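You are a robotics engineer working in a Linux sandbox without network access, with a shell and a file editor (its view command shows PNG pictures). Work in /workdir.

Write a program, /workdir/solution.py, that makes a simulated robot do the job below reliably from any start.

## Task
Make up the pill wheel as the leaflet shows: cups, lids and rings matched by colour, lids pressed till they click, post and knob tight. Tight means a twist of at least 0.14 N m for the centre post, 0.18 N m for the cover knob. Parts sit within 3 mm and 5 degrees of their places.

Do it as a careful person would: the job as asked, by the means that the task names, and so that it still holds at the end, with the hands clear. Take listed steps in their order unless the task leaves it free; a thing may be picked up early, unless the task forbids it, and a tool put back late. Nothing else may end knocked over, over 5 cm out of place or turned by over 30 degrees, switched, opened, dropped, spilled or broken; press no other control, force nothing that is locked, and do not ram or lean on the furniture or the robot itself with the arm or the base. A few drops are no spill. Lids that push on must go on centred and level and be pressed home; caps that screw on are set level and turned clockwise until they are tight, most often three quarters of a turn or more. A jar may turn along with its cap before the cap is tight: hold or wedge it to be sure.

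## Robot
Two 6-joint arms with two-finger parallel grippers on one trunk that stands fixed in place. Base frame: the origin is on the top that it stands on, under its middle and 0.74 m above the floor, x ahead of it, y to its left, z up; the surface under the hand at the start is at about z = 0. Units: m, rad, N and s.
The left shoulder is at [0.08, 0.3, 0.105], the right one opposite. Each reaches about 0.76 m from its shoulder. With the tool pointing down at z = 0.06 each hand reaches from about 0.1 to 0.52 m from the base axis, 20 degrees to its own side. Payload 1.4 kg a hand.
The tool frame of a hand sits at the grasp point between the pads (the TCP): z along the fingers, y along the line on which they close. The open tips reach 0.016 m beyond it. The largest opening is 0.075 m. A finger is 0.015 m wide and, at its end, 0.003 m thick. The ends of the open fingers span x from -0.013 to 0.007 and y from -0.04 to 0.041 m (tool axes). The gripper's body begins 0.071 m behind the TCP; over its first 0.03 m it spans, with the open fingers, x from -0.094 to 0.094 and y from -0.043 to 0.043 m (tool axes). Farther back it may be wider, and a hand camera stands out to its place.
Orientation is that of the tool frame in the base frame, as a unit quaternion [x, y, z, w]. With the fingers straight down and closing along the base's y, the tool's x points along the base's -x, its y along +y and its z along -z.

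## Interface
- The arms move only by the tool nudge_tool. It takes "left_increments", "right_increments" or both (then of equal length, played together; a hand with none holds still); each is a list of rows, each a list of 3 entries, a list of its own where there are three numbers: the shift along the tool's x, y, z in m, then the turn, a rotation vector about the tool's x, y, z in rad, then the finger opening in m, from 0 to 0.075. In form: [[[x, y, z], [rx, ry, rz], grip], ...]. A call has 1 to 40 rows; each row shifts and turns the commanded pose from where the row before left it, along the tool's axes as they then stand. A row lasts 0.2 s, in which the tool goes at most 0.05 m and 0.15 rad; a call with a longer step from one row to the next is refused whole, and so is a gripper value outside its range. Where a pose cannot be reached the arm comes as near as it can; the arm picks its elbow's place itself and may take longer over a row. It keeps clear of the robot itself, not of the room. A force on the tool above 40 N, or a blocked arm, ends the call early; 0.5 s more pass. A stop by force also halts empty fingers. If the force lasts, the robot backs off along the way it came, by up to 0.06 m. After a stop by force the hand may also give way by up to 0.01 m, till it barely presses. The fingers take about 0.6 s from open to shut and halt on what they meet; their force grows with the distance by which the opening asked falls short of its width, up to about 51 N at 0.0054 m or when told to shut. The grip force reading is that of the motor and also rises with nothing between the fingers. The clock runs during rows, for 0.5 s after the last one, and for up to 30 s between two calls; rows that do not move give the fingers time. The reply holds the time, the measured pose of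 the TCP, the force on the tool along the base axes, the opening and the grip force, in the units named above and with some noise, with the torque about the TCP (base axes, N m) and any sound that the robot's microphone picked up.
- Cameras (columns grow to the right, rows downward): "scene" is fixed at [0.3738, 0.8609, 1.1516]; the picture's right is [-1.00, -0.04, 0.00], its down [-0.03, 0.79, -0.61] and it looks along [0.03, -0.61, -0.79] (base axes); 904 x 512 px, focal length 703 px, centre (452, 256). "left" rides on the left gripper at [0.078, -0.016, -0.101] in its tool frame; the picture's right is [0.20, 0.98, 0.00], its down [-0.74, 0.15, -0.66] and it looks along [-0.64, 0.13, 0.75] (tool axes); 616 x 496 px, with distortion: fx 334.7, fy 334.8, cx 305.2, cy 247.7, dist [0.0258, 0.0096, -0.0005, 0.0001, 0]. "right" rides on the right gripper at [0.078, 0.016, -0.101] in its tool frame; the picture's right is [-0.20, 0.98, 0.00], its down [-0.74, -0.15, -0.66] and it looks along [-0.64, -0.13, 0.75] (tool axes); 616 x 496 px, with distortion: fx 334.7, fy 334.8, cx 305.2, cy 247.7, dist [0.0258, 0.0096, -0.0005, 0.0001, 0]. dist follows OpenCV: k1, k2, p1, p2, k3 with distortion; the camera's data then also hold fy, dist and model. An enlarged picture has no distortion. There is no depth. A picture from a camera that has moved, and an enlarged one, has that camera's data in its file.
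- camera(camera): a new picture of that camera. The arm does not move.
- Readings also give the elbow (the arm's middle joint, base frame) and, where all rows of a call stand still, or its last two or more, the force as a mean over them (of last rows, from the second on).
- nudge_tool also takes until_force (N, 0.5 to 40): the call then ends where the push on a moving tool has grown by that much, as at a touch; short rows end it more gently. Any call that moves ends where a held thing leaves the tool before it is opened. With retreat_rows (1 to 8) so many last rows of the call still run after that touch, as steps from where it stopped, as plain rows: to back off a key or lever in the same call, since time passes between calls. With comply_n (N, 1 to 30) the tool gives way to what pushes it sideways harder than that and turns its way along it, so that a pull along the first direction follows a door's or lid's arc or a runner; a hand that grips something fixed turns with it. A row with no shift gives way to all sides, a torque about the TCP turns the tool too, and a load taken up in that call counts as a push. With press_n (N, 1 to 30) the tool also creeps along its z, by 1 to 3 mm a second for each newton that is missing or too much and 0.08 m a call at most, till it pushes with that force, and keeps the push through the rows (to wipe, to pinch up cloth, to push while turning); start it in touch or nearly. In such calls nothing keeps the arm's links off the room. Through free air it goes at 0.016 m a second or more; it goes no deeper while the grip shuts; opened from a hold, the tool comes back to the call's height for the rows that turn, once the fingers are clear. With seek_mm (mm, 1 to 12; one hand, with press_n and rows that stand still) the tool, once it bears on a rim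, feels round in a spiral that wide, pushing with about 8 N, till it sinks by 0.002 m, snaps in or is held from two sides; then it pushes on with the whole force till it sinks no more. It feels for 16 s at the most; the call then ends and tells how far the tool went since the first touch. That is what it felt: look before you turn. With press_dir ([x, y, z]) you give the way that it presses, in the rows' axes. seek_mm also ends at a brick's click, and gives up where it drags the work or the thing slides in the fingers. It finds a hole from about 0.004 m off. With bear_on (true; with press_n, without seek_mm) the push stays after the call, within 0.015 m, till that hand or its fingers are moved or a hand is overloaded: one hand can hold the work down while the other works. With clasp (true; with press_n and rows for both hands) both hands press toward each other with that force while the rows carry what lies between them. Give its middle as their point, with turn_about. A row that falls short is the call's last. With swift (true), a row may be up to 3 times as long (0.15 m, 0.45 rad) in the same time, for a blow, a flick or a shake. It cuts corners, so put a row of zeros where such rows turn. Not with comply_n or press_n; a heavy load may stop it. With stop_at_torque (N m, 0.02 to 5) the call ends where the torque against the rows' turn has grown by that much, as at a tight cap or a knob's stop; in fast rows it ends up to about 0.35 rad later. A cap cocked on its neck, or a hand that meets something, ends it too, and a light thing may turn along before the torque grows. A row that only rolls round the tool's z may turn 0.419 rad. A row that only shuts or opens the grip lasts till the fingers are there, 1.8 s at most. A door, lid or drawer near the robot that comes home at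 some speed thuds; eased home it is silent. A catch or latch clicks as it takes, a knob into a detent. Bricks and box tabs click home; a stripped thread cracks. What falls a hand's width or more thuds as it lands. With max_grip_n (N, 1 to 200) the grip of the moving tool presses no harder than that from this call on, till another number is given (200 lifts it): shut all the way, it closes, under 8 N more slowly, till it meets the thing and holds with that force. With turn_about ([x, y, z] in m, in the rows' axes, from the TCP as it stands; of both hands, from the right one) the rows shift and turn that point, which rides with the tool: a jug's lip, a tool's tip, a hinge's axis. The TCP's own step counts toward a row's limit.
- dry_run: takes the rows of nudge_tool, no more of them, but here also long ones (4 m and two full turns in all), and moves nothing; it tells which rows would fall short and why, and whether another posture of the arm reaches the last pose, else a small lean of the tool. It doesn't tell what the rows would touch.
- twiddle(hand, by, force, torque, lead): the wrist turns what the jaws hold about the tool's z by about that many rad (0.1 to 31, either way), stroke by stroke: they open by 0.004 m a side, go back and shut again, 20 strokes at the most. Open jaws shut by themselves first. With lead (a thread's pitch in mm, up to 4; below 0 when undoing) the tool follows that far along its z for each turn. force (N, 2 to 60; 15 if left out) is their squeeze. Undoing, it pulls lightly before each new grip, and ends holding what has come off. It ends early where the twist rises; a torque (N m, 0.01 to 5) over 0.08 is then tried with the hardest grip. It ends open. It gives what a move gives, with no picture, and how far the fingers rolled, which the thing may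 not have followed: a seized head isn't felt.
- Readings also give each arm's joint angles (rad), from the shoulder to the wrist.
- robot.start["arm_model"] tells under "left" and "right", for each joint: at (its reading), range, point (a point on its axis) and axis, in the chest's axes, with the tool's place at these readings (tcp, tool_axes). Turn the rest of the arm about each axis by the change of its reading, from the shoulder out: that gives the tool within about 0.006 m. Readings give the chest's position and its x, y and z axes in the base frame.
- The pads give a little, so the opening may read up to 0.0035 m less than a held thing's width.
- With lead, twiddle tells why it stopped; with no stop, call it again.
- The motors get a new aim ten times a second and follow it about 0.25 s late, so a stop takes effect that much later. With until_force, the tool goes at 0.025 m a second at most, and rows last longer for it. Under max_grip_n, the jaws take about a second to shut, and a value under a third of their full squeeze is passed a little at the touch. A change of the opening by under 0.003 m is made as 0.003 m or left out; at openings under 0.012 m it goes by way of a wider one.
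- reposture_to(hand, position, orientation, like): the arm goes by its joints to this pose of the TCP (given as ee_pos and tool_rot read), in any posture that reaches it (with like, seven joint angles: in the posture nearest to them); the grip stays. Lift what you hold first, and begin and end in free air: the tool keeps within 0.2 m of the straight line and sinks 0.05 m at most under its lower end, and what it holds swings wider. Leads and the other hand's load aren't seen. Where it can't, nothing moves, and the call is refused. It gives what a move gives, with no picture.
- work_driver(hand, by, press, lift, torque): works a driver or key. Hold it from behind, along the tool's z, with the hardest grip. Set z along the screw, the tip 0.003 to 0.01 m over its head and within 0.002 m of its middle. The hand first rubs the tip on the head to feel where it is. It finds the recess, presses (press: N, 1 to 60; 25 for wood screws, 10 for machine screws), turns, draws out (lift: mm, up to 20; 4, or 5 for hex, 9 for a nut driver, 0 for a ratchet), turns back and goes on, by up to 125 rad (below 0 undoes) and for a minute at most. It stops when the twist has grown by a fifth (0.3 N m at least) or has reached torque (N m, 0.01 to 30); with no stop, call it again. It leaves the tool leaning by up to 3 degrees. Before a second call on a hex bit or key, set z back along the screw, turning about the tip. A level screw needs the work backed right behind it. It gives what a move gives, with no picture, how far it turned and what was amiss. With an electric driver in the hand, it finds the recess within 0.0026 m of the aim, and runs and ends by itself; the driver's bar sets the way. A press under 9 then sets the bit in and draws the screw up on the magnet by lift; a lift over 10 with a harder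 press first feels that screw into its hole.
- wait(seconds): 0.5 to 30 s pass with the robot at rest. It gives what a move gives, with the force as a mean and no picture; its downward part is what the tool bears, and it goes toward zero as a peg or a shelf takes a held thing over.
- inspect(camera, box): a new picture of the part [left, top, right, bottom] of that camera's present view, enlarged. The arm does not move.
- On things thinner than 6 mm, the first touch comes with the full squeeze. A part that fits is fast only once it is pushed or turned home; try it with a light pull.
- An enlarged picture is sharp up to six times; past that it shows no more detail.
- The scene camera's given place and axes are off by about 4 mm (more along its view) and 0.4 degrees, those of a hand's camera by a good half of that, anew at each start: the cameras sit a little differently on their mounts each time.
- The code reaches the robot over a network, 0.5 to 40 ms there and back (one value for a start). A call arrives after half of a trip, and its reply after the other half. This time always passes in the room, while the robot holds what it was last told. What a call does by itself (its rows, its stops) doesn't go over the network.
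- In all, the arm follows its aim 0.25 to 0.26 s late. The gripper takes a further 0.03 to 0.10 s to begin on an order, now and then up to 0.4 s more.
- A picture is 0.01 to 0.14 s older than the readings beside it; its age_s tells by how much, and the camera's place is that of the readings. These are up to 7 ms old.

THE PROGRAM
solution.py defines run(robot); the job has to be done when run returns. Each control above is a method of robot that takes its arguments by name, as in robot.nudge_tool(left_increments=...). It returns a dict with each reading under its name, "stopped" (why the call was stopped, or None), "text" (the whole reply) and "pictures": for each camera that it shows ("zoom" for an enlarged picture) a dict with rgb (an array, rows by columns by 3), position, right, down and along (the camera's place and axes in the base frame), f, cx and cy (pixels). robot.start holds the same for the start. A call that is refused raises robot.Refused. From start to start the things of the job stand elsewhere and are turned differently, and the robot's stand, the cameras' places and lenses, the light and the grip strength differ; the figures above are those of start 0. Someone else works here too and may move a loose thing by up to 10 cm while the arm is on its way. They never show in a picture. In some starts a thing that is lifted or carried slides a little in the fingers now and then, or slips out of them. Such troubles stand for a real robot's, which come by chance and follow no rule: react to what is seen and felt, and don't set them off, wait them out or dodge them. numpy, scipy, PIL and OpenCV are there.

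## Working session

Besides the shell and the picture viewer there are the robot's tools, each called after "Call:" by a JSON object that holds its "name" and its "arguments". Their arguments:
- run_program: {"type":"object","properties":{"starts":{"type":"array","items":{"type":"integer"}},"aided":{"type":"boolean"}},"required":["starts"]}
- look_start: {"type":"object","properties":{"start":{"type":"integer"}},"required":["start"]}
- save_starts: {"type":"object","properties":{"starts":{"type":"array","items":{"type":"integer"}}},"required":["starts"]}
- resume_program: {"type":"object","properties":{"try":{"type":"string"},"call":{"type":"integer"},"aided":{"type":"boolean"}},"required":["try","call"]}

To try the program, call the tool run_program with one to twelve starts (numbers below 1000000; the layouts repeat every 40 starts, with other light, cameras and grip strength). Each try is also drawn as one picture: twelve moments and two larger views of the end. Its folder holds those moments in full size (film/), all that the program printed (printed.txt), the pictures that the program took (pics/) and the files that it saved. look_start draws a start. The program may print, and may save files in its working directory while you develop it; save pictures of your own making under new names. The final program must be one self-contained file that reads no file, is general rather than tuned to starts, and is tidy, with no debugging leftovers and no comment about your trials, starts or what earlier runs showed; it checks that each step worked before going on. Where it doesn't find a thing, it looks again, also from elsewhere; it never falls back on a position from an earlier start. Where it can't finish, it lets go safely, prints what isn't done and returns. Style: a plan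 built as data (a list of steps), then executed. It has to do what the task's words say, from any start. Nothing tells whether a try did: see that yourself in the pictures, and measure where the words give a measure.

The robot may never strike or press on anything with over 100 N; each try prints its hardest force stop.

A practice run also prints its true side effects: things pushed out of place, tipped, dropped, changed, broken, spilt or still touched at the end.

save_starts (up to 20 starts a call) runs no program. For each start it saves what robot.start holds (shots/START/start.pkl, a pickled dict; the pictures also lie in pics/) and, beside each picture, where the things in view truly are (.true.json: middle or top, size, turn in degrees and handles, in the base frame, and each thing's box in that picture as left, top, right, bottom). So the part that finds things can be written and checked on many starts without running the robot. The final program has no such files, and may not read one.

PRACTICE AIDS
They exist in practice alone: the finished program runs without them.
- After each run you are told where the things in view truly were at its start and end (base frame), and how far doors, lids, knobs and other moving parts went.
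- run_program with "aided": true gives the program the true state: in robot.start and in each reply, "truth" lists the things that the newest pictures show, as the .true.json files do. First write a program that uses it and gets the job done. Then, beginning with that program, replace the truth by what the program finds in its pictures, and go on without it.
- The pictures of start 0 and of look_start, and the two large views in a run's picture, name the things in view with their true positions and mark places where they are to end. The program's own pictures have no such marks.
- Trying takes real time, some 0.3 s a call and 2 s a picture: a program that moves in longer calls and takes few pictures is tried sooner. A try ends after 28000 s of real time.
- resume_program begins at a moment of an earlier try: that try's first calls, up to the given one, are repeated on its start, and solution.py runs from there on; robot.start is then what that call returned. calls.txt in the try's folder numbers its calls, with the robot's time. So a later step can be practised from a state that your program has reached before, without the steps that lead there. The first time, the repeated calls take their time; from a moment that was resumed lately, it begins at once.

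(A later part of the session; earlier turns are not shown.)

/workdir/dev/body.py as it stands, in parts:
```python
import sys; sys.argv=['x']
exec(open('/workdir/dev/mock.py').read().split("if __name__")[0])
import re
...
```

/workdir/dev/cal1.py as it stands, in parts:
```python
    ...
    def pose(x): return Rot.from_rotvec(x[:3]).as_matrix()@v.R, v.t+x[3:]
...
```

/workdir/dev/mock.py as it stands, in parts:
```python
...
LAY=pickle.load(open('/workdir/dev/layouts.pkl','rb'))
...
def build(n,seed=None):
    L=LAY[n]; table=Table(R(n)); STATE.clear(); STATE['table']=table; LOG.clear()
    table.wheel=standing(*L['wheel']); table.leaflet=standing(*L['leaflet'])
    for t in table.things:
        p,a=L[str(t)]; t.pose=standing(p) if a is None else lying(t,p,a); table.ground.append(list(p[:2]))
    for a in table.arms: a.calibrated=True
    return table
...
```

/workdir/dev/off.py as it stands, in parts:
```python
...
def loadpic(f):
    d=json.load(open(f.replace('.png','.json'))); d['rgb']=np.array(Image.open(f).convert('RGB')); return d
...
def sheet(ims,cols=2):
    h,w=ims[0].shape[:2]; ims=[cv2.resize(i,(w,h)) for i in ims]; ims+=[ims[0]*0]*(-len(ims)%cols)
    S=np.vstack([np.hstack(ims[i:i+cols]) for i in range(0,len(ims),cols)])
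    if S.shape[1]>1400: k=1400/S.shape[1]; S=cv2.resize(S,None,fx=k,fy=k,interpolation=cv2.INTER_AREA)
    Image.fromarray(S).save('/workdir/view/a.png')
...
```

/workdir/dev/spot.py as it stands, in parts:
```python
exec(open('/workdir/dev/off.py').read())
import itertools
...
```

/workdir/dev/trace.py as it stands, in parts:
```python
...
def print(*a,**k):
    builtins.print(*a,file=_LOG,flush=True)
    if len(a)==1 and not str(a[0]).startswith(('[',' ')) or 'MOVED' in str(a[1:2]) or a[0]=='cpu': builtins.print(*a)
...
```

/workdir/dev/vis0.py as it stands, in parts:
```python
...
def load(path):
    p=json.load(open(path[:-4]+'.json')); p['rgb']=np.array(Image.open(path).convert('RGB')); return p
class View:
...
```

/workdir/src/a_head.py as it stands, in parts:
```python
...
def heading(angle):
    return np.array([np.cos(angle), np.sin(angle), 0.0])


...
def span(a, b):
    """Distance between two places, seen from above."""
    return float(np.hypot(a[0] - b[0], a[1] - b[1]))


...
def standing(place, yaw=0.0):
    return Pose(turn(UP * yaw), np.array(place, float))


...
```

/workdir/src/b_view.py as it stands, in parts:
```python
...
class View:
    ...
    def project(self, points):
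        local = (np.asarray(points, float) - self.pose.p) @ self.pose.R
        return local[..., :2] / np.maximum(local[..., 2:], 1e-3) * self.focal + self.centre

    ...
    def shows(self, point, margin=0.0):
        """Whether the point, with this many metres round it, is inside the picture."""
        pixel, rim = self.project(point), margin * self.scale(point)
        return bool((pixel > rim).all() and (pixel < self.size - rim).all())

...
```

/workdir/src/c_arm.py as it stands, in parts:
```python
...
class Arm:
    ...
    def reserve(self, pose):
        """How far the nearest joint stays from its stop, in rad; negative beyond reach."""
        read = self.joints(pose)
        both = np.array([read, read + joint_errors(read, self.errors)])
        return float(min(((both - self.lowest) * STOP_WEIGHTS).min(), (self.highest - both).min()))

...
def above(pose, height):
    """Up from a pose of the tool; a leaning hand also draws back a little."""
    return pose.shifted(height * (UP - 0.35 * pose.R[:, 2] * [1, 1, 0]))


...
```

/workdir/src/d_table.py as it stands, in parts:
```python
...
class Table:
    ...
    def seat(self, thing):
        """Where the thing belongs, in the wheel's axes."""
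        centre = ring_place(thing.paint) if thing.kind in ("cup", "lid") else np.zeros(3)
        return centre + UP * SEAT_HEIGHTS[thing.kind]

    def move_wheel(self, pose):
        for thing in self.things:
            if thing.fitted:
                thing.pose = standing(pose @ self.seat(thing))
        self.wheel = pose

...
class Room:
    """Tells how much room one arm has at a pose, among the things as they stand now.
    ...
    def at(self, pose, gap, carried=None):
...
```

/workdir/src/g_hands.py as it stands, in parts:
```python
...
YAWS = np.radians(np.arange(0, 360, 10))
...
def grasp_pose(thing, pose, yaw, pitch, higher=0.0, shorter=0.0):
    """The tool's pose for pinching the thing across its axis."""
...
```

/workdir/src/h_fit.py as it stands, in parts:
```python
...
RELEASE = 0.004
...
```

View /workdir/view/a.png

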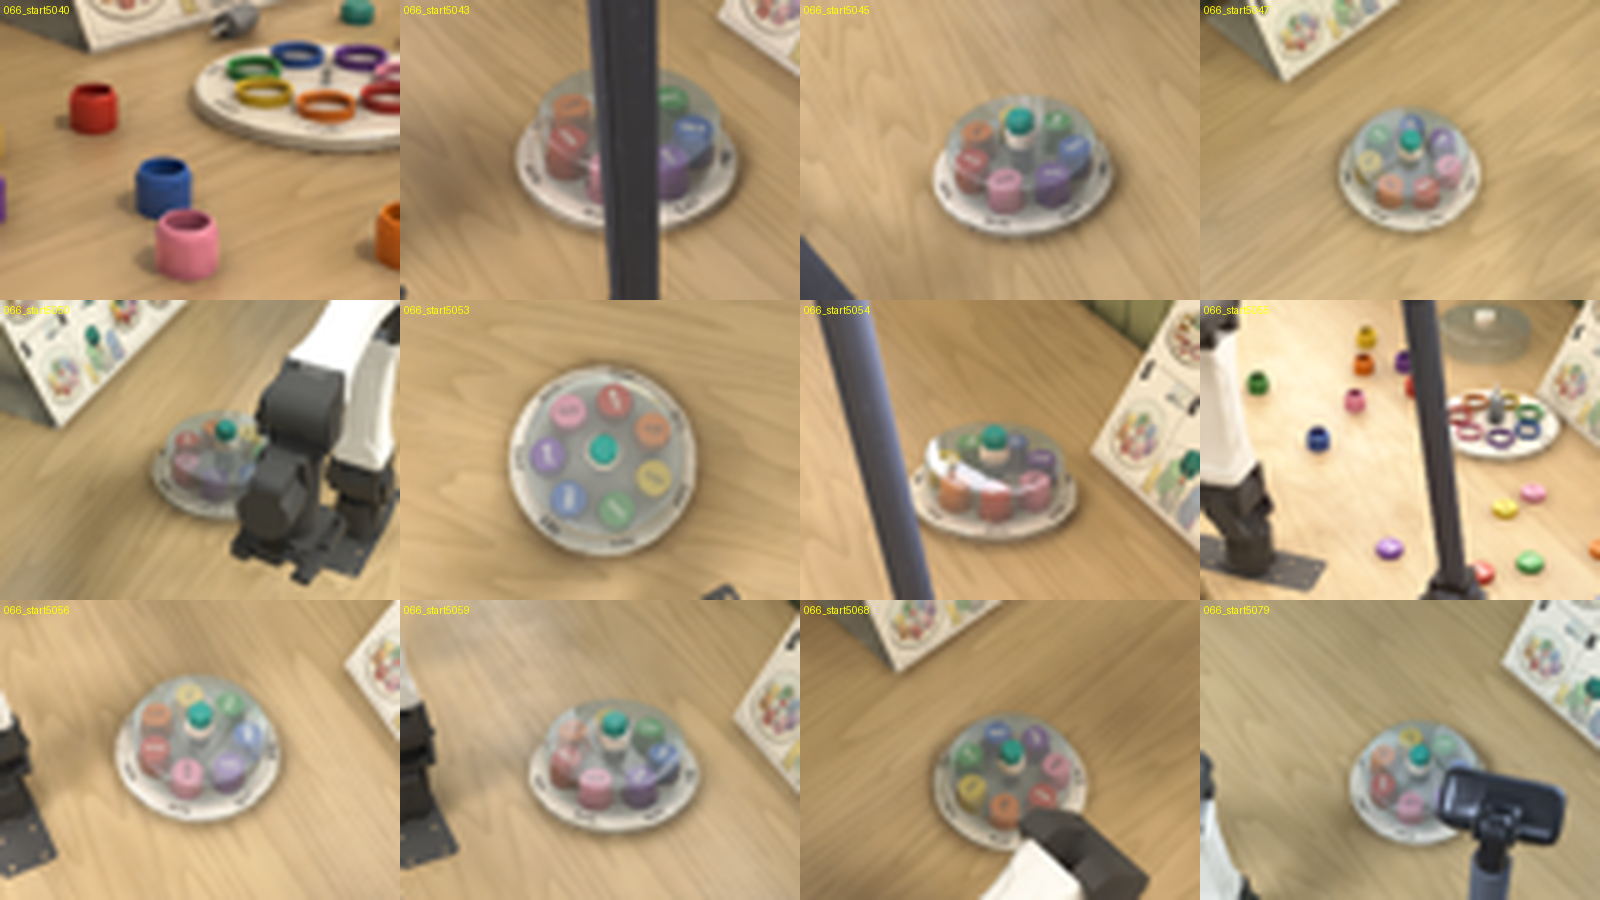

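View /workdir/runs/066_start5040/pics/018_scene.png

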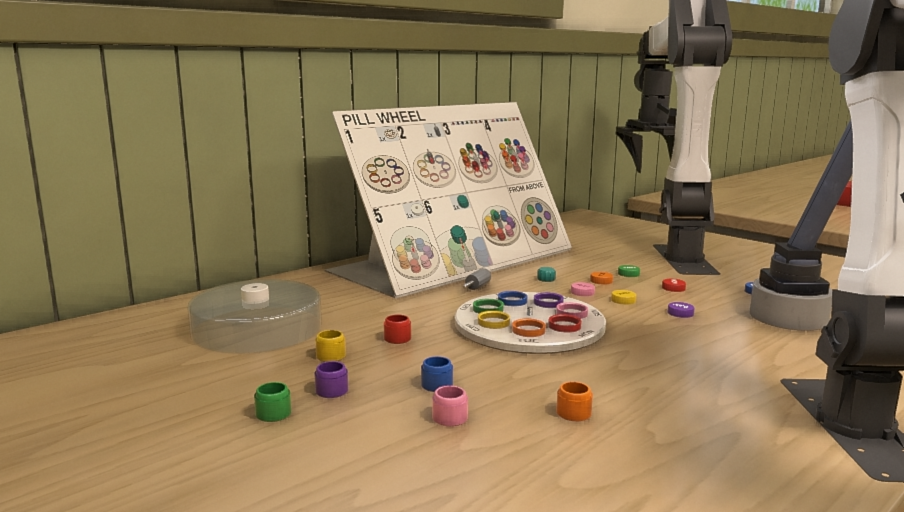

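```bash
cd /workdir && cat dev/off.py dev/res.sh dev/build.sh dev/ends.py dev/trace.py; ls dev
```

```text
"""Offline helpers: load a run's checkpoint and pictures."""
import sys,glob,json,pickle,os
sys.path.insert(0,'/workdir/dev')
from sh import pics
from PIL import Image
exec(''.join(open(f).read() for f in sorted(glob.glob('/workdir/src/*.py'))+['/workdir/dev/aid.py']))
def loadpic(f):
    d=json.load(open(f.replace('.png','.json'))); d['rgb']=np.array(Image.open(f).convert('RGB')); return d
class Fake:
    Refused=RuntimeError
    def dry_run(s,**k): return {'text':''}
    def __init__(s,n): s.start=pickle.load(open(f'/workdir/shots/{n%40}/start.pkl','rb'))
def table_of(run,ck):
    st=eval(open(f'/workdir/runs/{run}/ck_{ck}.txt').read())
    table=Table(Fake(int(run.split('start')[1]))); table.wheel=pose_in(st['wheel']); table.leaflet=pose_in(st['leaflet'])
    for t,(p,f) in zip(table.things,st['things']): t.pose=pose_in(p); t.fitted=f
    table.ground=st['ground']
    for a,d in zip(table.arms,st['arms']):
        a.errors=np.array(d['errors']); a.calibrated=d['cal']; a.gap=d['gap']; a.load=None if d['load'] is None else table.things[d['load']]; a.hold=pose_in(d['hold']); a.mount=pose_in(d['mount']); a.mount_shift=np.array(d['shift'])
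    return table
def view_of(arm,f):
    v=View(loadpic(f),arm.camera.gains); arm.reading=v.pose@arm.mount.inverse(); v.pose=arm.pose@arm.lens(arm.errors); return v
def overlay(view,solids,pose,label=''):
    im=cv2.resize((view.rgb*255).astype(np.uint8),None,fx=1.1,fy=1.1)
    for paint,points in solids:
        spots,px,nm=outline(view,pose,points); off=edge_offsets(view,paint,px,nm,2.5)
        for u,o in zip(px,off):
            if np.abs(u).max()<3000: cv2.circle(im,tuple(np.round((u+0.5)*1.1-0.5).astype(int).tolist()),1,(0,255,0) if abs(o)<1+0.00025*view.scale(pose.p) else (0,0,0) if np.isnan(o) else (255,255,255),-1)
    cv2.putText(im,label,(8,28),0,0.9,(255,0,0),2); return im
def sheet(ims,cols=2):
    h,w=ims[0].shape[:2]; ims=[cv2.resize(i,(w,h)) for i in ims]; ims+=[ims[0]*0]*(-len(ims)%cols)
    S=np.vstack([np.hstack(ims[i:i+cols]) for i in range(0,len(ims),cols)])
    if S.shape[1]>1400: k=1400/S.shape[1]; S=cv2.resize(S,None,fx=k,fy=k,interpolation=cv2.INTER_AREA)
    Image.fromarray(S).save('/workdir/view/a.png')
def fits(run): return pickle.load(open(f'/workdir/runs/{run}/fits.pkl','rb'))
def view_for(P,f):
    v=View(loadpic(P[f['n']]),*f['gains']); v.pose=pose_in(f['cam']); return v
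#!/bin/bash
# usage: res.sh checkpoint-file dev-file...
cd /workdir; ck=$1; shift; (cat src/*.py dev/aid.py; echo "CK=$(cat $ck)"; cat "$@") > solution.py; python -m py_compile solution.py
#!/bin/bash
# usage: build.sh [extra dev files]
cd /workdir; cat src/*.py "$@" > solution.py; python -m py_compile solution.py
import sys,glob
from PIL import Image,ImageDraw
import numpy as np
fs=sorted(glob.glob(f'runs/{sys.argv[1]}_start*/film.png'))
W,H=400,300; c=Image.new('RGB',(4*W,H*((len(fs)+3)//4)))
for i,f in enumerate(fs):
    im=Image.open(f).convert('RGB'); last=im.crop((960,410,1280,590))
    big=np.array(im.crop((0,620,640,980))).astype(int)
    m=(big[...,0]>200)&(big[...,1]<70)&(big[...,2]>200)
    ys,xs=np.nonzero(m); x,y=(np.median(xs)/2,np.median(ys)/2) if len(xs) else (160,90)
    t=last.crop((int(x-40),int(y-30),int(x+40),int(y+30))).resize((W,H),Image.LANCZOS)
    ImageDraw.Draw(t).text((4,4),f.split('/')[1],fill=(255,255,0)); c.paste(t,(i%4*W,i//4*H))
c.save('view/a.png')
import time as _time, traceback
import builtins
_LOG=open('trace.txt','w')
def print(*a,**k):
    builtins.print(*a,file=_LOG,flush=True)
    if len(a)==1 and not str(a[0]).startswith(('[',' ')) or 'MOVED' in str(a[1:2]) or a[0]=='cpu': builtins.print(*a)
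SPY=TABLE=None; HELD=set()
_tinit=Table.__init__
def _ti(self,robot):
    global TABLE
    _tinit(self,robot); TABLE=self
Table.__init__=_ti
def _stamp():
    return f"[{SPY.n:4d} {SPY.t:6.1f}s]"
class Spy:
    def __init__(s,robot): s._r=robot; s.start=robot.start; s.n=0; s.t=0; s.Refused=robot.Refused; soak(robot.start)
    def __getattr__(s,name):
        f=getattr(s._r,name)
        def call(**k):
            s.n+=1; r=f(**k)
            for t in r.get('truth',[]):
                o=TRUTH.get(t['name']); held=TABLE is not None and any(a.load is not None and tname(a.load)==t['name'] for a in TABLE.arms)
                if held: HELD.add(t['name'])
                elif t['name'] in HELD: HELD.discard(t['name'])
                elif o and t['name']!='pill wheel base' and 'dolly' not in t['name'] and np.linalg.norm(np.subtract(o['centre'],t['centre']))>0.02 and t['centre'][2]<0.035: print(_stamp(),'   MOVED',t['name'],o['centre'],t['centre'],o['yaw'],t['yaw'],t['tilt'])
                elif o and t['name']=='pill wheel base' and np.linalg.norm(np.subtract(o['centre'],t['centre']))>0.02: print(_stamp(),'   MOVED',t['name'],o['centre'],t['centre'])
            soak(r); s.t=r.get('time_s',s.t)
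            if r.get('stopped'): print(_stamp(),'   stopped:',r['stopped'])
            for l in r.get('text','').split('\n'):
                if not l.startswith(('left_','right_','chest','time_s','left joints','right joints','stopped')) and name not in('camera','inspect','dry_run') and l: print(_stamp(),'   ',l[:200])
            return r
        return call
def _fmt(a):
    if isinstance(a,Arm): return a.side
    if isinstance(a,Thing): return str(a)
    if isinstance(a,Pose): return f"P{a.p*1000}t{np.degrees(a.tilt):.0f}"
    if isinstance(a,(Table,Camera)) or callable(a): return ''
    if isinstance(a,tuple): return '('+' '.join(_fmt(x) for x in a)+')'
    if isinstance(a,(float,np.floating)): return f"{a:.4f}"
    return str(a)
_depth=0
def _wrap(name,after=None,quiet=False):
    f=globals()[name]
    def g(*a,**k):
        global _depth
        if not quiet: print(_stamp(),' '*_depth+name,*[x for x in map(_fmt,a) if x])
        _depth+=1
        try: r=f(*a,**k)
        finally: _depth-=1
        if after:
            try: after(r,*a)
            except Exception as e: print(_stamp(),'trace error',name,repr(e))
        return r
    g.__name__=name; globals()[name]=g
def _off(thing):
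    t=TRUTH.get(tname(thing))
    if t is None or thing.pose is None: return f"{thing}: {'None' if thing.pose is None else thing.pose.p*1000} truth {t and t['centre']}"
    c=np.array(t['centre']); mid=thing.pose@(UP*BULK[thing.kind][-1][2]/2)
    return f"{thing}: off {(mid-c)*1000} tilt {np.degrees(thing.pose.tilt):.0f}/{t['tilt']}"
def _say(*a): print(_stamp(),' '*_depth+'  ->',*a)
def _report(r,table,*a):
    w=TRUTH.get('pill wheel base')
    _say('wheel',table.wheel and (table.wheel.p*1000,round(np.degrees(bearing(table.wheel.R[:,0])))),w and (w['centre'],w['yaw']-90),'leaflet',table.leaflet and (table.leaflet.p*1000,round(np.degrees(bearing(table.leaflet.R[:,0])))))
    for t in table.things: print('      ',_off(t))
_wrap('look_round',_report); _wrap('find_all',lambda r,table,*a:(_say('missing',table.missing())))
_wrap('calibrate',lambda r,table,arm,*a:_say(arm.errors*1000,arm.mount_shift*1000))
_wrap('solve_errors',lambda r,arm,rec:_say('scatter %.2f'%(r*1000),len(rec[-1][1])),True)
_wrap('examine',lambda r,table,th:_say(_off(th),np.degrees(bearing(th.pose.R[:,2])),TRUTH.get(tname(th),{}).get('yaw')))
_wrap('take',lambda r,table,arm,th,way:_say(_off(th),'open',arm.opening,'seen',arm.hold_as_seen is not None and (arm.hold_as_seen.p-arm.hold.p)*1000))
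_wrap('set_down',lambda r,table,arm,att:None)
_wrap('let_go',lambda r,arm,l:None,True)
_wrap('set_on')
_wrap('touch',lambda r,table,yaw,aside:_say('touch',table.left.load,np.array(aside)*1000,'at',table.left.pose.R.T@((table.left.pose@table.left.hold).p-table.wheel@table.seat(table.left.load))*[1000,1000,-1000]),True)
_wrap('passable',lambda r,table,arm,goal,*a:None if r else _say('barred',arm.side,goal.p*1000,round(np.degrees(bearing(-goal.R[:,0]))),round(180-np.degrees(goal.tilt))),True)
_press=Arm.press
def _p(self,force,*a):
    p=self.pose; _press(self,force,*a)
    if force>10: _say('press',force,'moved',(p.inverse()@self.pose).p*1000,'F',self.reply['left_contact_force'],'yaw',round(np.degrees(bearing(-p.R[:,0]))))
Arm.press=_p
_wrap('check_hold',lambda r,arm:None if r else _say('hold bad'),True)
_wrap('track_wheel',lambda r,table,arm:None if r else _say('track failed'),True)
_wrap('height_on_axis',lambda r,table,th:_say('height',r and round(r*1000,1),'truth',[TRUTH.get(tname(th),{}).get(k) for k in('foot_top_z','tilt')]),True)
for _n in ('refind_wheel','search','recover','press_home','screw_tight'): _wrap(_n)
_wrap('place',lambda r,table,th:checkpoint(SPY,table,str(th).replace(' ','_')))
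_pin=pinpoint
def pinpoint(view,thing,guess,hidden_by=()):
    pose,share=_pin(view,thing,guess,hidden_by)
    if __import__('sys')._getframe(1).f_code.co_name=='take':
        top=SHAPES[thing.kind][-1][1]
        inner=view.project(pose@rims(((0.004,top),(0.007,top),(0.01,top)))); rim=view.project(pose@rims(((0.0142,top),)))
        _say('pin',thing,'shift',(pose.p-guess.p)*1000,'share %.2f'%share,'hollow %.2f'%(np.median(sample(view.val,inner))/np.median(sample(view.val,rim))))
    return pose,share
_move=Arm.move; ERR=[]
def _m(self,goal,*a,**o):
    r=_move(self,goal,*a,**o); ERR.append(np.round((self.pose.inverse()@goal).p*1000).astype(int).tolist()); return r
Arm.move=_m
_lower=lower_onto
def lower_onto(arm,thing,goal):
    ERR.clear()
    try: _lower(arm,thing,goal)
    finally: _say('lower gap %.0f res %.2f'%((arm.gap-thing.width)*500,arm.reserve(goal)),str(ERR).replace(' ',''))
_follow=Arm.follow
def _f(self,path,**o):
    z=self.pose.p[2]; r=_follow(self,path,**o)
    if 'stop_at_torque' in o: _say('stroke z %.1f -> %.1f'%((z-TABLE.wheel.p[2])*1000,(self.pose.p[2]-TABLE.wheel.p[2])*1000),'off %.1f'%(span(self.pose.p,TABLE.wheel.p)*1000),'wheel %.1f'%np.degrees(bearing(TABLE.wheel.R[:,0])),self.reply['left_ft_torque'][2],self.reply['left_contact_force'],self.opening,r)
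    return r
Arm.follow=_f
FITS=[]; _fit=fit; _vinit=View.__init__
def _vi(self,*a):
    _vinit(self,*a); self.n=SPY.n if SPY else 0; self.g=a[1:]
View.__init__=_vi
def fit(view,solids,guess,slack,sway,hidden_by=()):
    r=_fit(view,solids,guess,slack,sway,hidden_by); fr=__import__('sys')._getframe(1); who=[]
    while fr is not None and len(who)<4:
        if fr.f_code.co_name not in('g','<genexpr>','<lambda>') and fr.f_code.co_name not in who: who.append(fr.f_code.co_name)
        fr=fr.f_back
    FITS.append(dict(n=view.n,who=who,share=float(r[1]),cam=pose_out(view.pose),gains=view.g,guess=pose_out(guess),pose=pose_out(r[0]),slack=slack,sway=sway,hidden=list(hidden_by),solids=[(p,SOL.setdefault(q.tobytes(),q)) for p,q in solids]))
    return r
SOL={}
_run=run
def run(robot):
    global SPY
    SPY=Spy(robot); t0=_time.process_time()
    try: _run(SPY)
    except Exception: traceback.print_exc(file=__import__('sys').stdout)
    pickle.dump(FITS,open('fits.pkl','wb'))
    print('cpu',round(_time.process_time()-t0),'calls',SPY.n,'time',SPY.t)
aid.py
an1.py
body.py
body2.py
body3.py
build.sh
cal1.py
cal2.py
cal3.py
cal3_16_left.pkl
cal3_16_right.pkl
cal3_28_left.pkl
cal3_28_right.pkl
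cal3_5_left.pkl
cal3_5_right.pkl
cal3_62_left.pkl
cal3_62_right.pkl
cal_16.pkl
cal_45.pkl
cal_5.pkl
calgeo.py
col.py
coverscore.py
crop.py
cupshape.py
drops.pkl
e1.py
e10.py
e11.py
e12.py
e13.py
e14.py
e15.py
e2.py
e3.py
e4.py
e5.py
e6.py
e7.py
e8.py
e9.py
ed.py
ends.py
explib.py
far.py
geo1.py
hand1.py
hand2.py
hub2.py
hubov.py
kin0.py
kin1.py
lay.py
layouts.pkl
leaflets.pkl
level.py
lidbias.py
m1.py
m2.py
m3.py
m4.py
m5.py
mklay.py
mock.py
ms.py
off.py
ov.py
p1.py
p10.py
p11.py
p2.pkl
p2.py
p3.py
p4.py
p5.py
p6.py
p7.py
p8.py
p9.py
postscore.py
probe.py
prof.pkl
prof.py
prof2.py
prof3.py
prof4.py
refind.py
res.sh
sh.py
spot.py
steep.py
strokes.py
stud.pkl
stud.py
sv1.py
sv2.py
sv3.py
t1.py
t_fit.py
tips.py
tips2.py
touch.py
tr.sh
trace.py
v1.py
vis0.py
x_cont.py
x_creep.py
x_drag.py
x_drop.py
x_far.py
x_knob.py
x_lid.py
x_lid2.py
x_probe.py
x_rest.py
x_screw.py
x_shift.py
x_side.py
```

```bash
cd /workdir && ls runs/066_start5040/pics | grep -E "(left|right).png" | head -80 | tr '\n' ' '; wc -l runs/066_start5040/calls.txt; cat > /tmp/a.py <<'E'
exec(open('/workdir/dev/off.py').read())
lid=np.array([0.001,-0.113,0.005])
ims=[]
for f in sorted(glob.glob('/workdir/runs/066_start5040/pics/*t.png'),key=lambda f:int(f.split('/')[-1].split('_')[0]))[:90]:
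    v=View(loadpic(f))
    if v.shows(lid) and (lid-v.pose.p)@v.pose.R[:,2]>0.03:
        print(f.split('/')[-1],v.project(lid).round(),v.pose.p.round(2))
        im=(v.rgb*255).astype(np.uint8).copy(); cv2.circle(im,v.project(lid).astype(int).tolist(),30,(255,0,255),1); cv2.putText(im,f.split('/')[-1],(8,28),0,0.9,(255,0,0),2); ims.append(im)
sheet(ims[:9],3)
E
python /tmp/a.py
```

```text
000_left.png 000_right.png 059_left.png 063_left.png 067_left.png 072_left.png 076_left.png 081_left.png 085_left.png 089_left.png 094_left.png 099_left.png 1000_right.png 1007_left.png 1012_left.png 1016_left.png 1021_left.png 1031_left.png 1036_left.png 1042_left.png 1046_left.png 1050_left.png 1054_left.png 1060_right.png 1065_right.png 1070_right.png 1075_right.png 1081_left.png 1085_left.png 1089_left.png 1094_left.png 1098_left.png 1102_left.png 1107_left.png 1111_left.png 1128_left.png 1132_left.png 1137_left.png 1143_left.png 1148_left.png 1155_left.png 1161_left.png 1166_left.png 1171_left.png 1177_left.png 1181_left.png 1186_left.png 1193_left.png 1198_left.png 1202_left.png 120_right.png 1210_left.png 1214_left.png 1221_left.png 1229_right.png 1233_right.png 1241_left.png 1246_left.png 124_right.png 1250_left.png 1254_left.png 1261_left.png 1266_left.png 1271_left.png 1275_left.png 1279_left.png 1283_left.png 1289_right.png 128_right.png 1293_right.png 1298_right.png 1303_right.png 1310_left.png 1314_left.png 1318_left.png 1322_left.png 1326_left.png 1330_left.png 1335_left.png 1339_left.png 1506 runs/066_start5040/calls.txt
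067_left.png [117. 384.] [0.39 0.14 0.21]
146_right.png [477. 290.] [ 0.25 -0.21  0.22]
264_left.png [ 80. 148.] [-0.01  0.13  0.26]
273_left.png [334. 246.] [0.11 0.24 0.23]
316_left.png [248. 100.] [0.04 0.21 0.25]
321_left.png [205.  88.] [-0.03  0.2   0.23]
502_left.png [ 85. 146.] [-0.01  0.13  0.27]
511_left.png [336. 250.] [0.11 0.24 0.23]
554_left.png [248. 103.] [0.04 0.21 0.25]
558_left.png [206.  85.] [-0.03  0.2   0.23]
```

View /workdir/view/a.png

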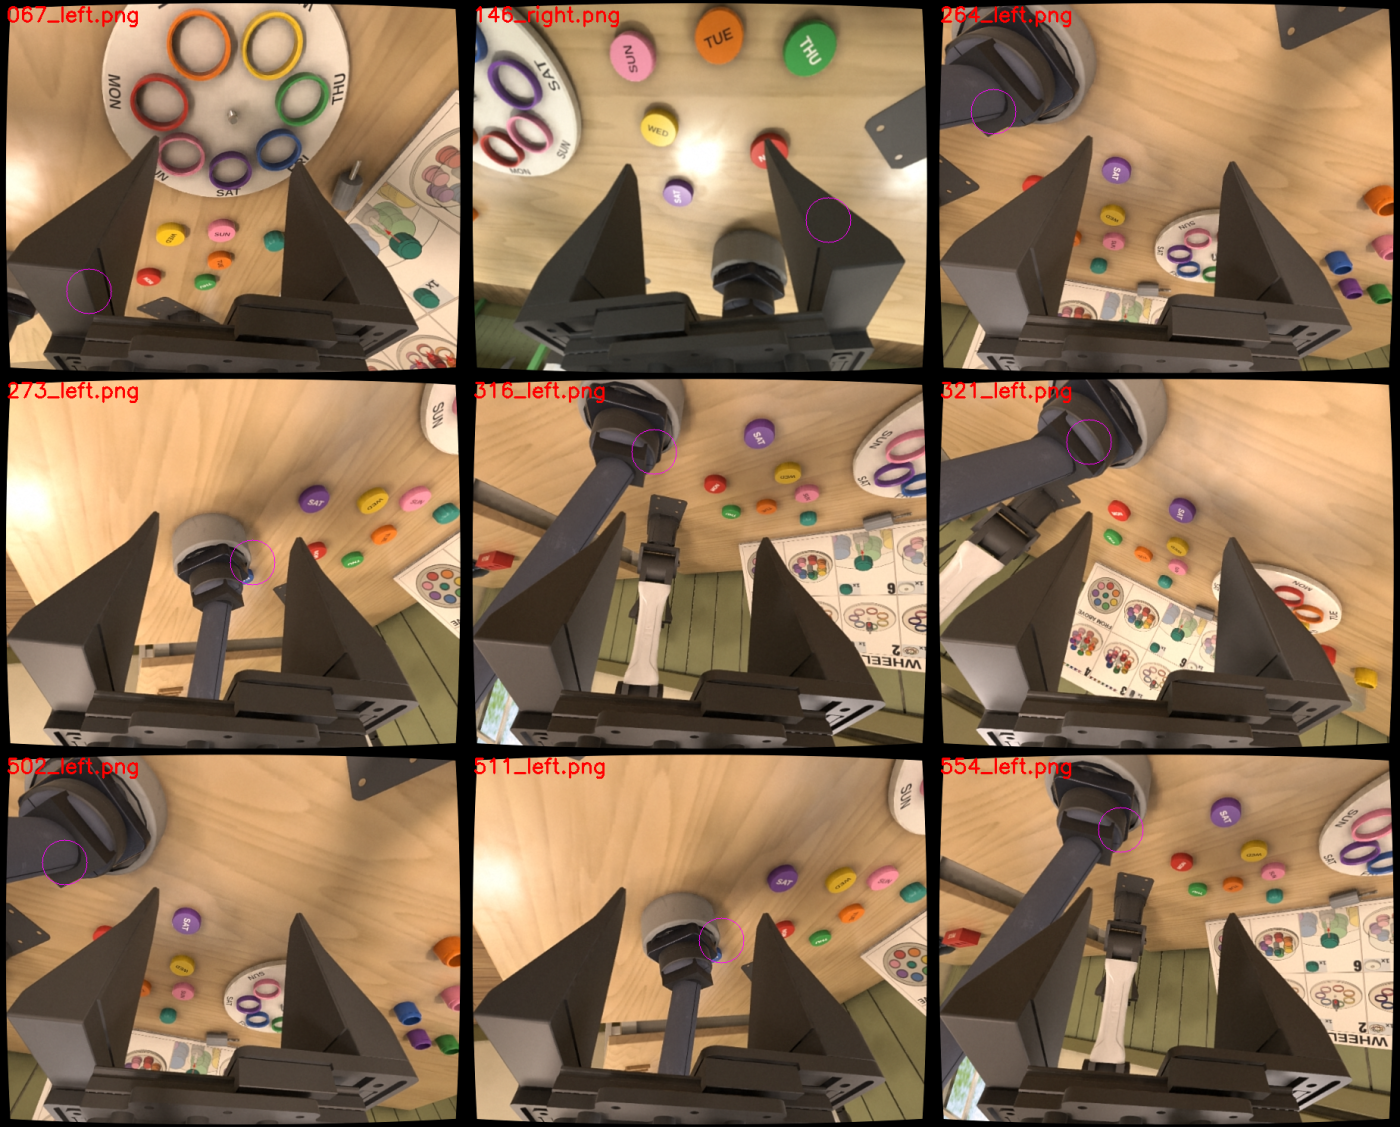

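```bash
cd /workdir && cat dev/mock.py dev/aid.py dev/x_shift.py; cat dev/x_drag.py | head -40
```

```text
import sys,time,io,contextlib
import glob,json,pickle
exec(''.join(open(f).read() for f in sorted(glob.glob('/workdir/src/*.py'))))
np.set_printoptions(precision=2,suppress=True,linewidth=170)
LAY=pickle.load(open('/workdir/dev/layouts.pkl','rb'))
class R:
    Refused=RuntimeError
    def dry_run(s,**k): STATE['dry']=STATE.get('dry',0)+1; assert 0<len(list(k.values())[0])<=40; return {'text':''}
    def __init__(s,n): s.start=pickle.load(open(f'/workdir/shots/{n}/start.pkl','rb'))
LOG=[]; STATE={}
def play(self,rows,**o):
    table=STATE['table']; room=Room(table,self,right_now=True) if len(rows)>6 and STATE.get('go') else None
    for sh,rv,g in rows:
        self.reading=self.reading@Pose(turn(rv),np.array(sh))
        if self.reserve(self.pose)<0.005: STATE['limit']=STATE.get('limit',0)+1
        if room is not None:
            c=room.at(self.pose,self.gap,None if self.load is None else self.hold@self.load.shell); STATE['clear']=min(STATE.get('clear',1),c)
        if self.load is not None and self.load.kind=='cup': STATE['tilt']=max(STATE.get('tilt',0),(self.pose@self.hold).tilt)
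    STATE['rows']=STATE.get('rows',0)+len(rows); self.opening=self.gap
    return 'stop_at_torque' in o
Arm.play=play; Arm.grips=lambda s,t:True; Arm.look=lambda s,*a,**k:None
def press(self,force,depth=0.012,**o):
    t=self.load; self.clicked|=force>10
    if t is not None:
        P=self.pose@self.hold; table=STATE['table']
        z=(table.wheel@table.seat(t))[2]+(ENTRY if span(P.p,table.wheel@table.seat(t))>0.004 else REST)[t.kind] if span(P.p,table.wheel.p)<0.08 else (0 if P.tilt<0.4 else t.width/2)
        self.reading=self.reading.shifted(UP*(z-P.p[2]))
Arm.press=press
pinpoint=lambda v,t,g,h=():(g,1.0); seen_in_hand=lambda a:None; track_wheel=lambda t,a:True; examine=lambda t,h:None; survey=lambda t,e:None
find_leaflet=level_scene=glance_at_wheel=lambda *a:None; find_wheel=lambda *a:False; height_on_axis=lambda table,t:STATE.get('h',0.0); check_seat=lambda *a:None
_take=take
def take(table,arm,thing,way):
    r=Room(table,arm,thing,thing.pose); g=grasp_pose(thing,thing.pose,*way)
    LOG.append(f"{thing.paint[:3]}{thing.kind[:3]}:{arm.side[0]}{np.degrees(way[1]):.0f}/{r.at(g,thing.width+2*LEEWAY)*1000:.0f}"); return _take(table,arm,thing,way)
_go=go
def go(table,arm,goal):
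    STATE['go']=True
    try: _go(table,arm,goal)
    finally: STATE['go']=False
def build(n,seed=None):
    L=LAY[n]; table=Table(R(n)); STATE.clear(); STATE['table']=table; LOG.clear()
    table.wheel=standing(*L['wheel']); table.leaflet=standing(*L['leaflet'])
    for t in table.things:
        p,a=L[str(t)]; t.pose=standing(p) if a is None else lying(t,p,a); table.ground.append(list(p[:2]))
    for a in table.arms: a.calibrated=True
    return table
def shove(table,rng,which):
    for _ in range(200):
        d=rng.uniform(0.05,0.1)*heading(rng.uniform(0,7)); t=None if which=='wheel' else which
        p=(table.wheel.p if t is None else t.middle)+d; rad=0.1 if t is None else t.radius
        w=table.wheel
        if t is None: table.wheel=None
        P=table.pillars(without=t); table.wheel=w
        if (np.linalg.norm(P[:,:2]-p[:2],axis=1)-P[:,2]).min()>rad+0.01 and table.gap_to_leaflet(np.array([[p[0],p[1],0,rad]]))>0.01 and span(p,table.left.root)<0.75:
            if t is None: table.wheel=w.shifted(d)
            else: t.pose=t.pose.shifted(d)
            return d
def one(arg):
    n,mode=arg; t0=time.time(); table=build(n); rng=np.random.default_rng(n+1000*len(mode)); out=io.StringIO()
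    if mode.startswith('wheel'): shove(table,rng,'wheel')
    with contextlib.redirect_stdout(out):
        try:
            table.scene.look=lambda:None; look_round(table,None); LOG.append('start:x0/%.0f'%(STATE['clear']*1000))
            undone=carry_out(table,assembly(table))
        except Trouble as e: print('EXC',e); undone=[1]
    msgs=sorted(set(l for l in out.getvalue().split('\n') if l and 'height' not in l))
    hard=[l for l in LOG if int(l.split('/')[1])<9 or abs(int(l.split(':')[1][1:].split('/')[0]))>45]
    return f"{n:2d} {'FAIL' if undone else 'ok  '} r={span(table.wheel.p,table.left.root):.2f} takes={len(LOG)} rows={STATE['rows']} dry={STATE.get('dry')} clear={STATE.get('clear',1)*1000:.0f} tilt={np.degrees(STATE.get('tilt',0)):.0f} lim={STATE.get('limit',0)} {time.time()-t0:.0f}s {' '.join(hard)} {msgs or ''}"
if __name__=='__main__':
    from multiprocessing import Pool
    mode=sys.argv[1]; ns=[int(a) for a in sys.argv[2:]] or range(40)
    with Pool(2) as p:
        for l in p.imap(one,[(n,mode) for n in ns]): print(l,flush=True)
import pickle
np.set_printoptions(precision=2,suppress=True,linewidth=170)
TRUTH={}
def soak(r):
    for t in r.get('truth',[]): TRUTH[t['name']]=t
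    return r
def tname(t): return {'cup':t.paint+' pill cup','lid':t.paint+' cup lid','post':'centre post','cover':'clear cover','knob':'cover knob'}[t.kind]
def tpose(thing):
    t=TRUTH[tname(thing)]; c=np.array(t['centre'],float)
    if thing.kind=='post' and c[2]<0.02:
        a=heading(np.radians(t['yaw'])); print('post truth',t); return None
    c[2]=t['foot_top_z'][0]; return standing(c)
def truth_table(robot,table):
    soak(robot.start); soak(robot.camera(camera='scene'))
    for th in table.things:
        if tname(th) in TRUTH: th.pose=tpose(th)
    table.ground+=[th.pose.p[:2].tolist() for th in table.things if th.pose is not None]
    t=TRUTH['pill wheel base']; table.wheel=standing([*t['centre'][:2],0],np.radians(t['yaw']-90))
    table.leaflet=standing(table.wheel@np.array([-0.22,0.13,0])if False else table.wheel.p+0.23*heading(np.radians(t['yaw']+90))+0.13*heading(np.radians(t['yaw'])),np.radians(t['yaw']-90))
def show(arm,tag=''):
    r=arm.reply; h=arm.side; P=arm.pose
    extra=[l for l in r['text'].split('\n') if not l.startswith(('left_','right_','chest','time_s','left joints','right joints','stopped'))]
    print(f"{tag:14s} t={r['time_s']} p={P.p*1000} tilt={np.degrees(Pose(P.R@FINGERS_DOWN,P.p).tilt):.1f} yaw={np.degrees(bearing(-P.R[:,0])):.0f} F={r[h+'_contact_force']} T={r[h+'_ft_torque']} o={r[h+'_opening']} g={r[h+'_grip_force']}",r['stopped'] or '',extra or '')
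class Spy:
    def __init__(s,robot): s._r=robot; s.start=robot.start; s.n=0
    def __getattr__(s,name):
        f=getattr(s._r,name)
        def call(**k):
            s.n+=1; return soak(f(**k))
        return call
def pose_out(p): return None if p is None else (p.R.tolist(),p.p.tolist())
def pose_in(p): return None if p is None else Pose(np.array(p[0]),np.array(p[1]))
def checkpoint(robot,table,tag):
    st=dict(n=robot.n,ground=[list(map(float,g)) for g in table.ground],wheel=pose_out(table.wheel),leaflet=pose_out(table.leaflet),things=[(pose_out(t.pose),t.fitted) for t in table.things],
      arms=[dict(errors=a.errors.tolist(),cal=a.calibrated,gap=float(a.gap),load=None if a.load is None else table.things.index(a.load),hold=pose_out(a.hold),mount=pose_out(a.mount),shift=a.mount_shift.tolist()) for a in table.arms])
    open(f'ck_{tag}.txt','w').write(repr(st))
def restore(robot,st):
    robot.start=dict(robot.wait(seconds=0.5)); robot.start['pictures']={n:robot.camera(camera=n)['pictures'][n] for n in('scene','left','right')}
    robot.n+=st['n']
    table=Table(robot); table.wheel=pose_in(st['wheel']); table.leaflet=pose_in(st['leaflet'])
    for t,(p,f) in zip(table.things,st['things']): t.pose=pose_in(p); t.fitted=f
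    table.ground=st.get('ground') or table.ground+[th.pose.p[:2].tolist() for th in table.things if th.pose is not None]
    for a,d in zip(table.arms,st['arms']):
        a.errors=np.array(d['errors']); a.calibrated=d['cal']; a.gap=d['gap']; a.load=None if d['load'] is None else table.things[d['load']]; a.hold=pose_in(d['hold']); a.mount=pose_in(d['mount']); a.mount_shift=np.array(d['shift'])
    return table
def tshow(*names):
    for n in names:
        t=TRUTH.get(n); print('   truth',n,t and (t['centre'],t['yaw'],t['tilt'],t['foot_top_z'],{k:v for k,v in t.items() if k not in('name','centre','size','yaw','tilt','foot_top_z','box')}))
_sight=sightings; _cnt=[0]
def sightings(view,table):
    _cnt[0]+=1
    if _cnt[0]==4 and table.wheel is not None: table.wheel=table.wheel.shifted(np.array([0.04,0.03,0]))
    return _sight(view,table)
def run(robot):
    robot=Spy(robot); table=restore(robot,CK); arm=table.left; cover=table.cover
    arm.gap=0.05
    survey(table,table.scene); tshow('clear cover'); print(cover.pose.p, span(cover.pose.p,arm.root))
    for gap,force in ((0.03,2),(0.0,2),(0.03,5)):
        arm.jaws(gap,max_grip_n=10)
        out=heading(bearing(cover.pose.p-arm.root))
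        spot=cover.pose.p+UP*COVER_ROOF-0.06*out
        room=Room(table,arm,cover)
        for pitch in np.arange(0.2,1.2,0.05):
            axes=facing(bearing(out),pitch); pose=Pose(axes,spot-axes@FINGER_ENDS[0])
            if arm.reserve(pose)>0.1: break
        print('pitch',pitch,'room',room.at(pose,gap))
        travel(table,arm,above(pose,0.03)); show(arm,'over')
        arm.settle(above(pose,0.01),0.002); show(arm,'near')
        arm.press(force); show(arm,'pressed'); arm.look()
        arm.move(arm.pose.shifted(-0.06*out),0.006,press_n=force,press_dir=(arm.pose.R.T@-UP).tolist()); show(arm,'dragged'); arm.look()
        arm.rise(0.04)
        table.scene.look(); tshow('clear cover')
        cover.pose=tpose(cover); print(span(cover.pose.p,arm.root))
```

```bash
cd /workdir && ls runs/066_start5055/pics | grep scene.png | tr '\n' ' '; python - <<'E'
import pickle,numpy as np
L=pickle.load(open('/workdir/dev/layouts.pkl','rb'))
print(type(L), len(L)); k=list(L)[0] if isinstance(L,dict) else 0
print(str(L[k])[:600])
E
```

```text
000_scene.png 001_scene.png 010_scene.png 015_scene.png 018_scene.png 057_scene.png 133_scene.png 135_scene.png 204_scene.png 206_scene.png 262_scene.png 264_scene.png 285_scene.png 401_scene.png 422_scene.png 455_scene.png 639_scene.png 654_scene.png 666_scene.png 682_scene.png 693_scene.png 709_scene.png 720_scene.png 736_scene.png 748_scene.png 764_scene.png 776_scene.png 792_scene.png <class 'dict'> 40
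{'wheel': ([0.361, 0.046, 0], np.float64(-3.9095375244672983)), 'leaflet': (array([ 0.40962667, -0.20322865,  0.        ]), np.float64(2.354592653589793)), 'post': (array([ 0.436, -0.104,  0.   ]), np.float64(1.0995574287564276)), 'red cup': (array([0.532, 0.105, 0.   ]), None), 'orange cup': (array([0.333, 0.292, 0.   ]), None), 'yellow cup': (array([0.605, 0.163, 0.   ]), None), 'green cup': (array([0.633, 0.308, 0.   ]), None), 'blue cup': (array([0.474, 0.235, 0.   ]), None), 'purple cup': (array([0.585, 0.255, 0.   ]), None), 'pink cup': (array([0.457, 0.307, 0.   ]), None), 'red lid': (a
```

```bash
cd /workdir && python - <<'E'
from PIL import Image
c=Image.new('RGB',(904*2,512*2))
for i,n in enumerate(('018','135','455','654')):
    c.paste(Image.open(f'runs/066_start5055/pics/{n}_scene.png'),(i%2*904,i//2*512))
c.resize((1500,850)).save('view/a.png')
E
cat > /tmp/b.py <<'E'
import sys; sys.argv=['x']; 
src=open('/workdir/dev/mock.py').read().split("if __name__")[0]; exec(src)
print('wheel r',sorted(round(span(LAY[n]['wheel'][0],(0.06,0.3)),3) for n in range(40)))
print('wheel xy',[tuple(np.round(LAY[n]['wheel'][0][:2],2).tolist()) for n in range(40)])
table=build(15); arm=table.left; table.leaflet=None
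for t in table.things: t.pose=None
for t in [table.post,*table.cups.values()]: t.fitted=True
for r in np.arange(0.2,0.54,0.02):
    res=[]
    for ang in np.radians((0,20,40,60,90,135,180)):
        table.move_wheel(standing(arm.root+r*heading(-0.5),-0.5+ang))
        t=table.lids['red']; room=Room(table,arm,t); best=-1
        for yaw in YAWS:
            p=grasp_pose(t,standing(table.wheel@table.seat(t)),yaw,0.0)
            if room.at(p,t.width+2*RELEASE)>0.002: best=max(best,min(arm.reserve(p),arm.reserve(above(p,0.05))))
        res.append(best)
    print(round(r,2),np.array(res))
E
python /tmp/b.py
```

```text
wheel r [0.204, 0.206, 0.244, 0.245, 0.249, 0.25, 0.26, 0.269, 0.269, 0.271, 0.272, 0.276, 0.277, 0.277, 0.278, 0.283, 0.285, 0.302, 0.314, 0.315, 0.328, 0.332, 0.335, 0.335, 0.337, 0.34, 0.347, 0.35, 0.354, 0.36, 0.367, 0.369, 0.375, 0.379, 0.394, 0.399, 0.401, 0.403, 0.412, 0.421]
wheel xy [(0.36, 0.05), (0.36, 0.15), (0.4, 0.17), (0.29, 0.06), (0.38, 0.1), (0.4, 0.16), (0.24, 0.1), (0.41, 0.15), (0.36, 0.12), (0.33, 0.34), (0.26, 0.28), (0.29, 0.15), (0.36, 0.08), (0.35, 0.22), (0.41, 0.09), (0.44, 0.11), (0.3, 0.26), (0.3, 0.16), (0.3, 0.14), (0.3, 0.25), (0.29, 0.15), (0.38, 0.14), (0.45, 0.19), (0.34, 0.13), (0.3, 0.15), (0.42, 0.12), (0.36, 0.15), (0.33, 0.14), (0.33, 0.15), (0.31, 0.2), (0.3, 0.33), (0.43, 0.15), (0.26, 0.35), (0.31, 0.18), (0.27, 0.14), (0.31, 0.3), (0.38, 0.21), (0.38, 0.18), (0.24, 0.1), (0.34, 0.09)]
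0.2 [0.29 0.29 0.29 0.29 0.29 0.26 0.21]
0.22 [0.29 0.29 0.29 0.29 0.29 0.28 0.26]
0.24 [0.29 0.29 0.29 0.29 0.29 0.29 0.28]
0.26 [0.28 0.28 0.29 0.29 0.29 0.29 0.29]
0.28 [0.27 0.27 0.28 0.28 0.29 0.29 0.29]
0.3 [0.25 0.25 0.26 0.27 0.29 0.29 0.29]
0.32 [0.22 0.23 0.23 0.25 0.28 0.29 0.29]
0.34 [0.19 0.19 0.2  0.23 0.26 0.29 0.29]
0.36 [0.15 0.15 0.18 0.21 0.24 0.28 0.29]
0.38 [0.1  0.12 0.14 0.17 0.22 0.26 0.28]
0.4 [0.05 0.06 0.08 0.12 0.18 0.24 0.27]
0.42 [-0.04 -0.04  0.    0.07  0.14  0.21  0.25]
0.44 [-0.23 -0.13 -0.07 -0.    0.08  0.19  0.22]
0.46 [-0.22 -0.22 -0.23 -0.1   0.02  0.15  0.19]
0.48 [-0.2  -0.21 -0.21 -0.22 -0.06  0.1   0.14]
0.5 [-0.19 -0.19 -0.2  -0.21 -0.19  0.03  0.09]
0.52 [-0.18 -0.18 -0.19 -0.2  -0.21 -0.04  0.03]
```

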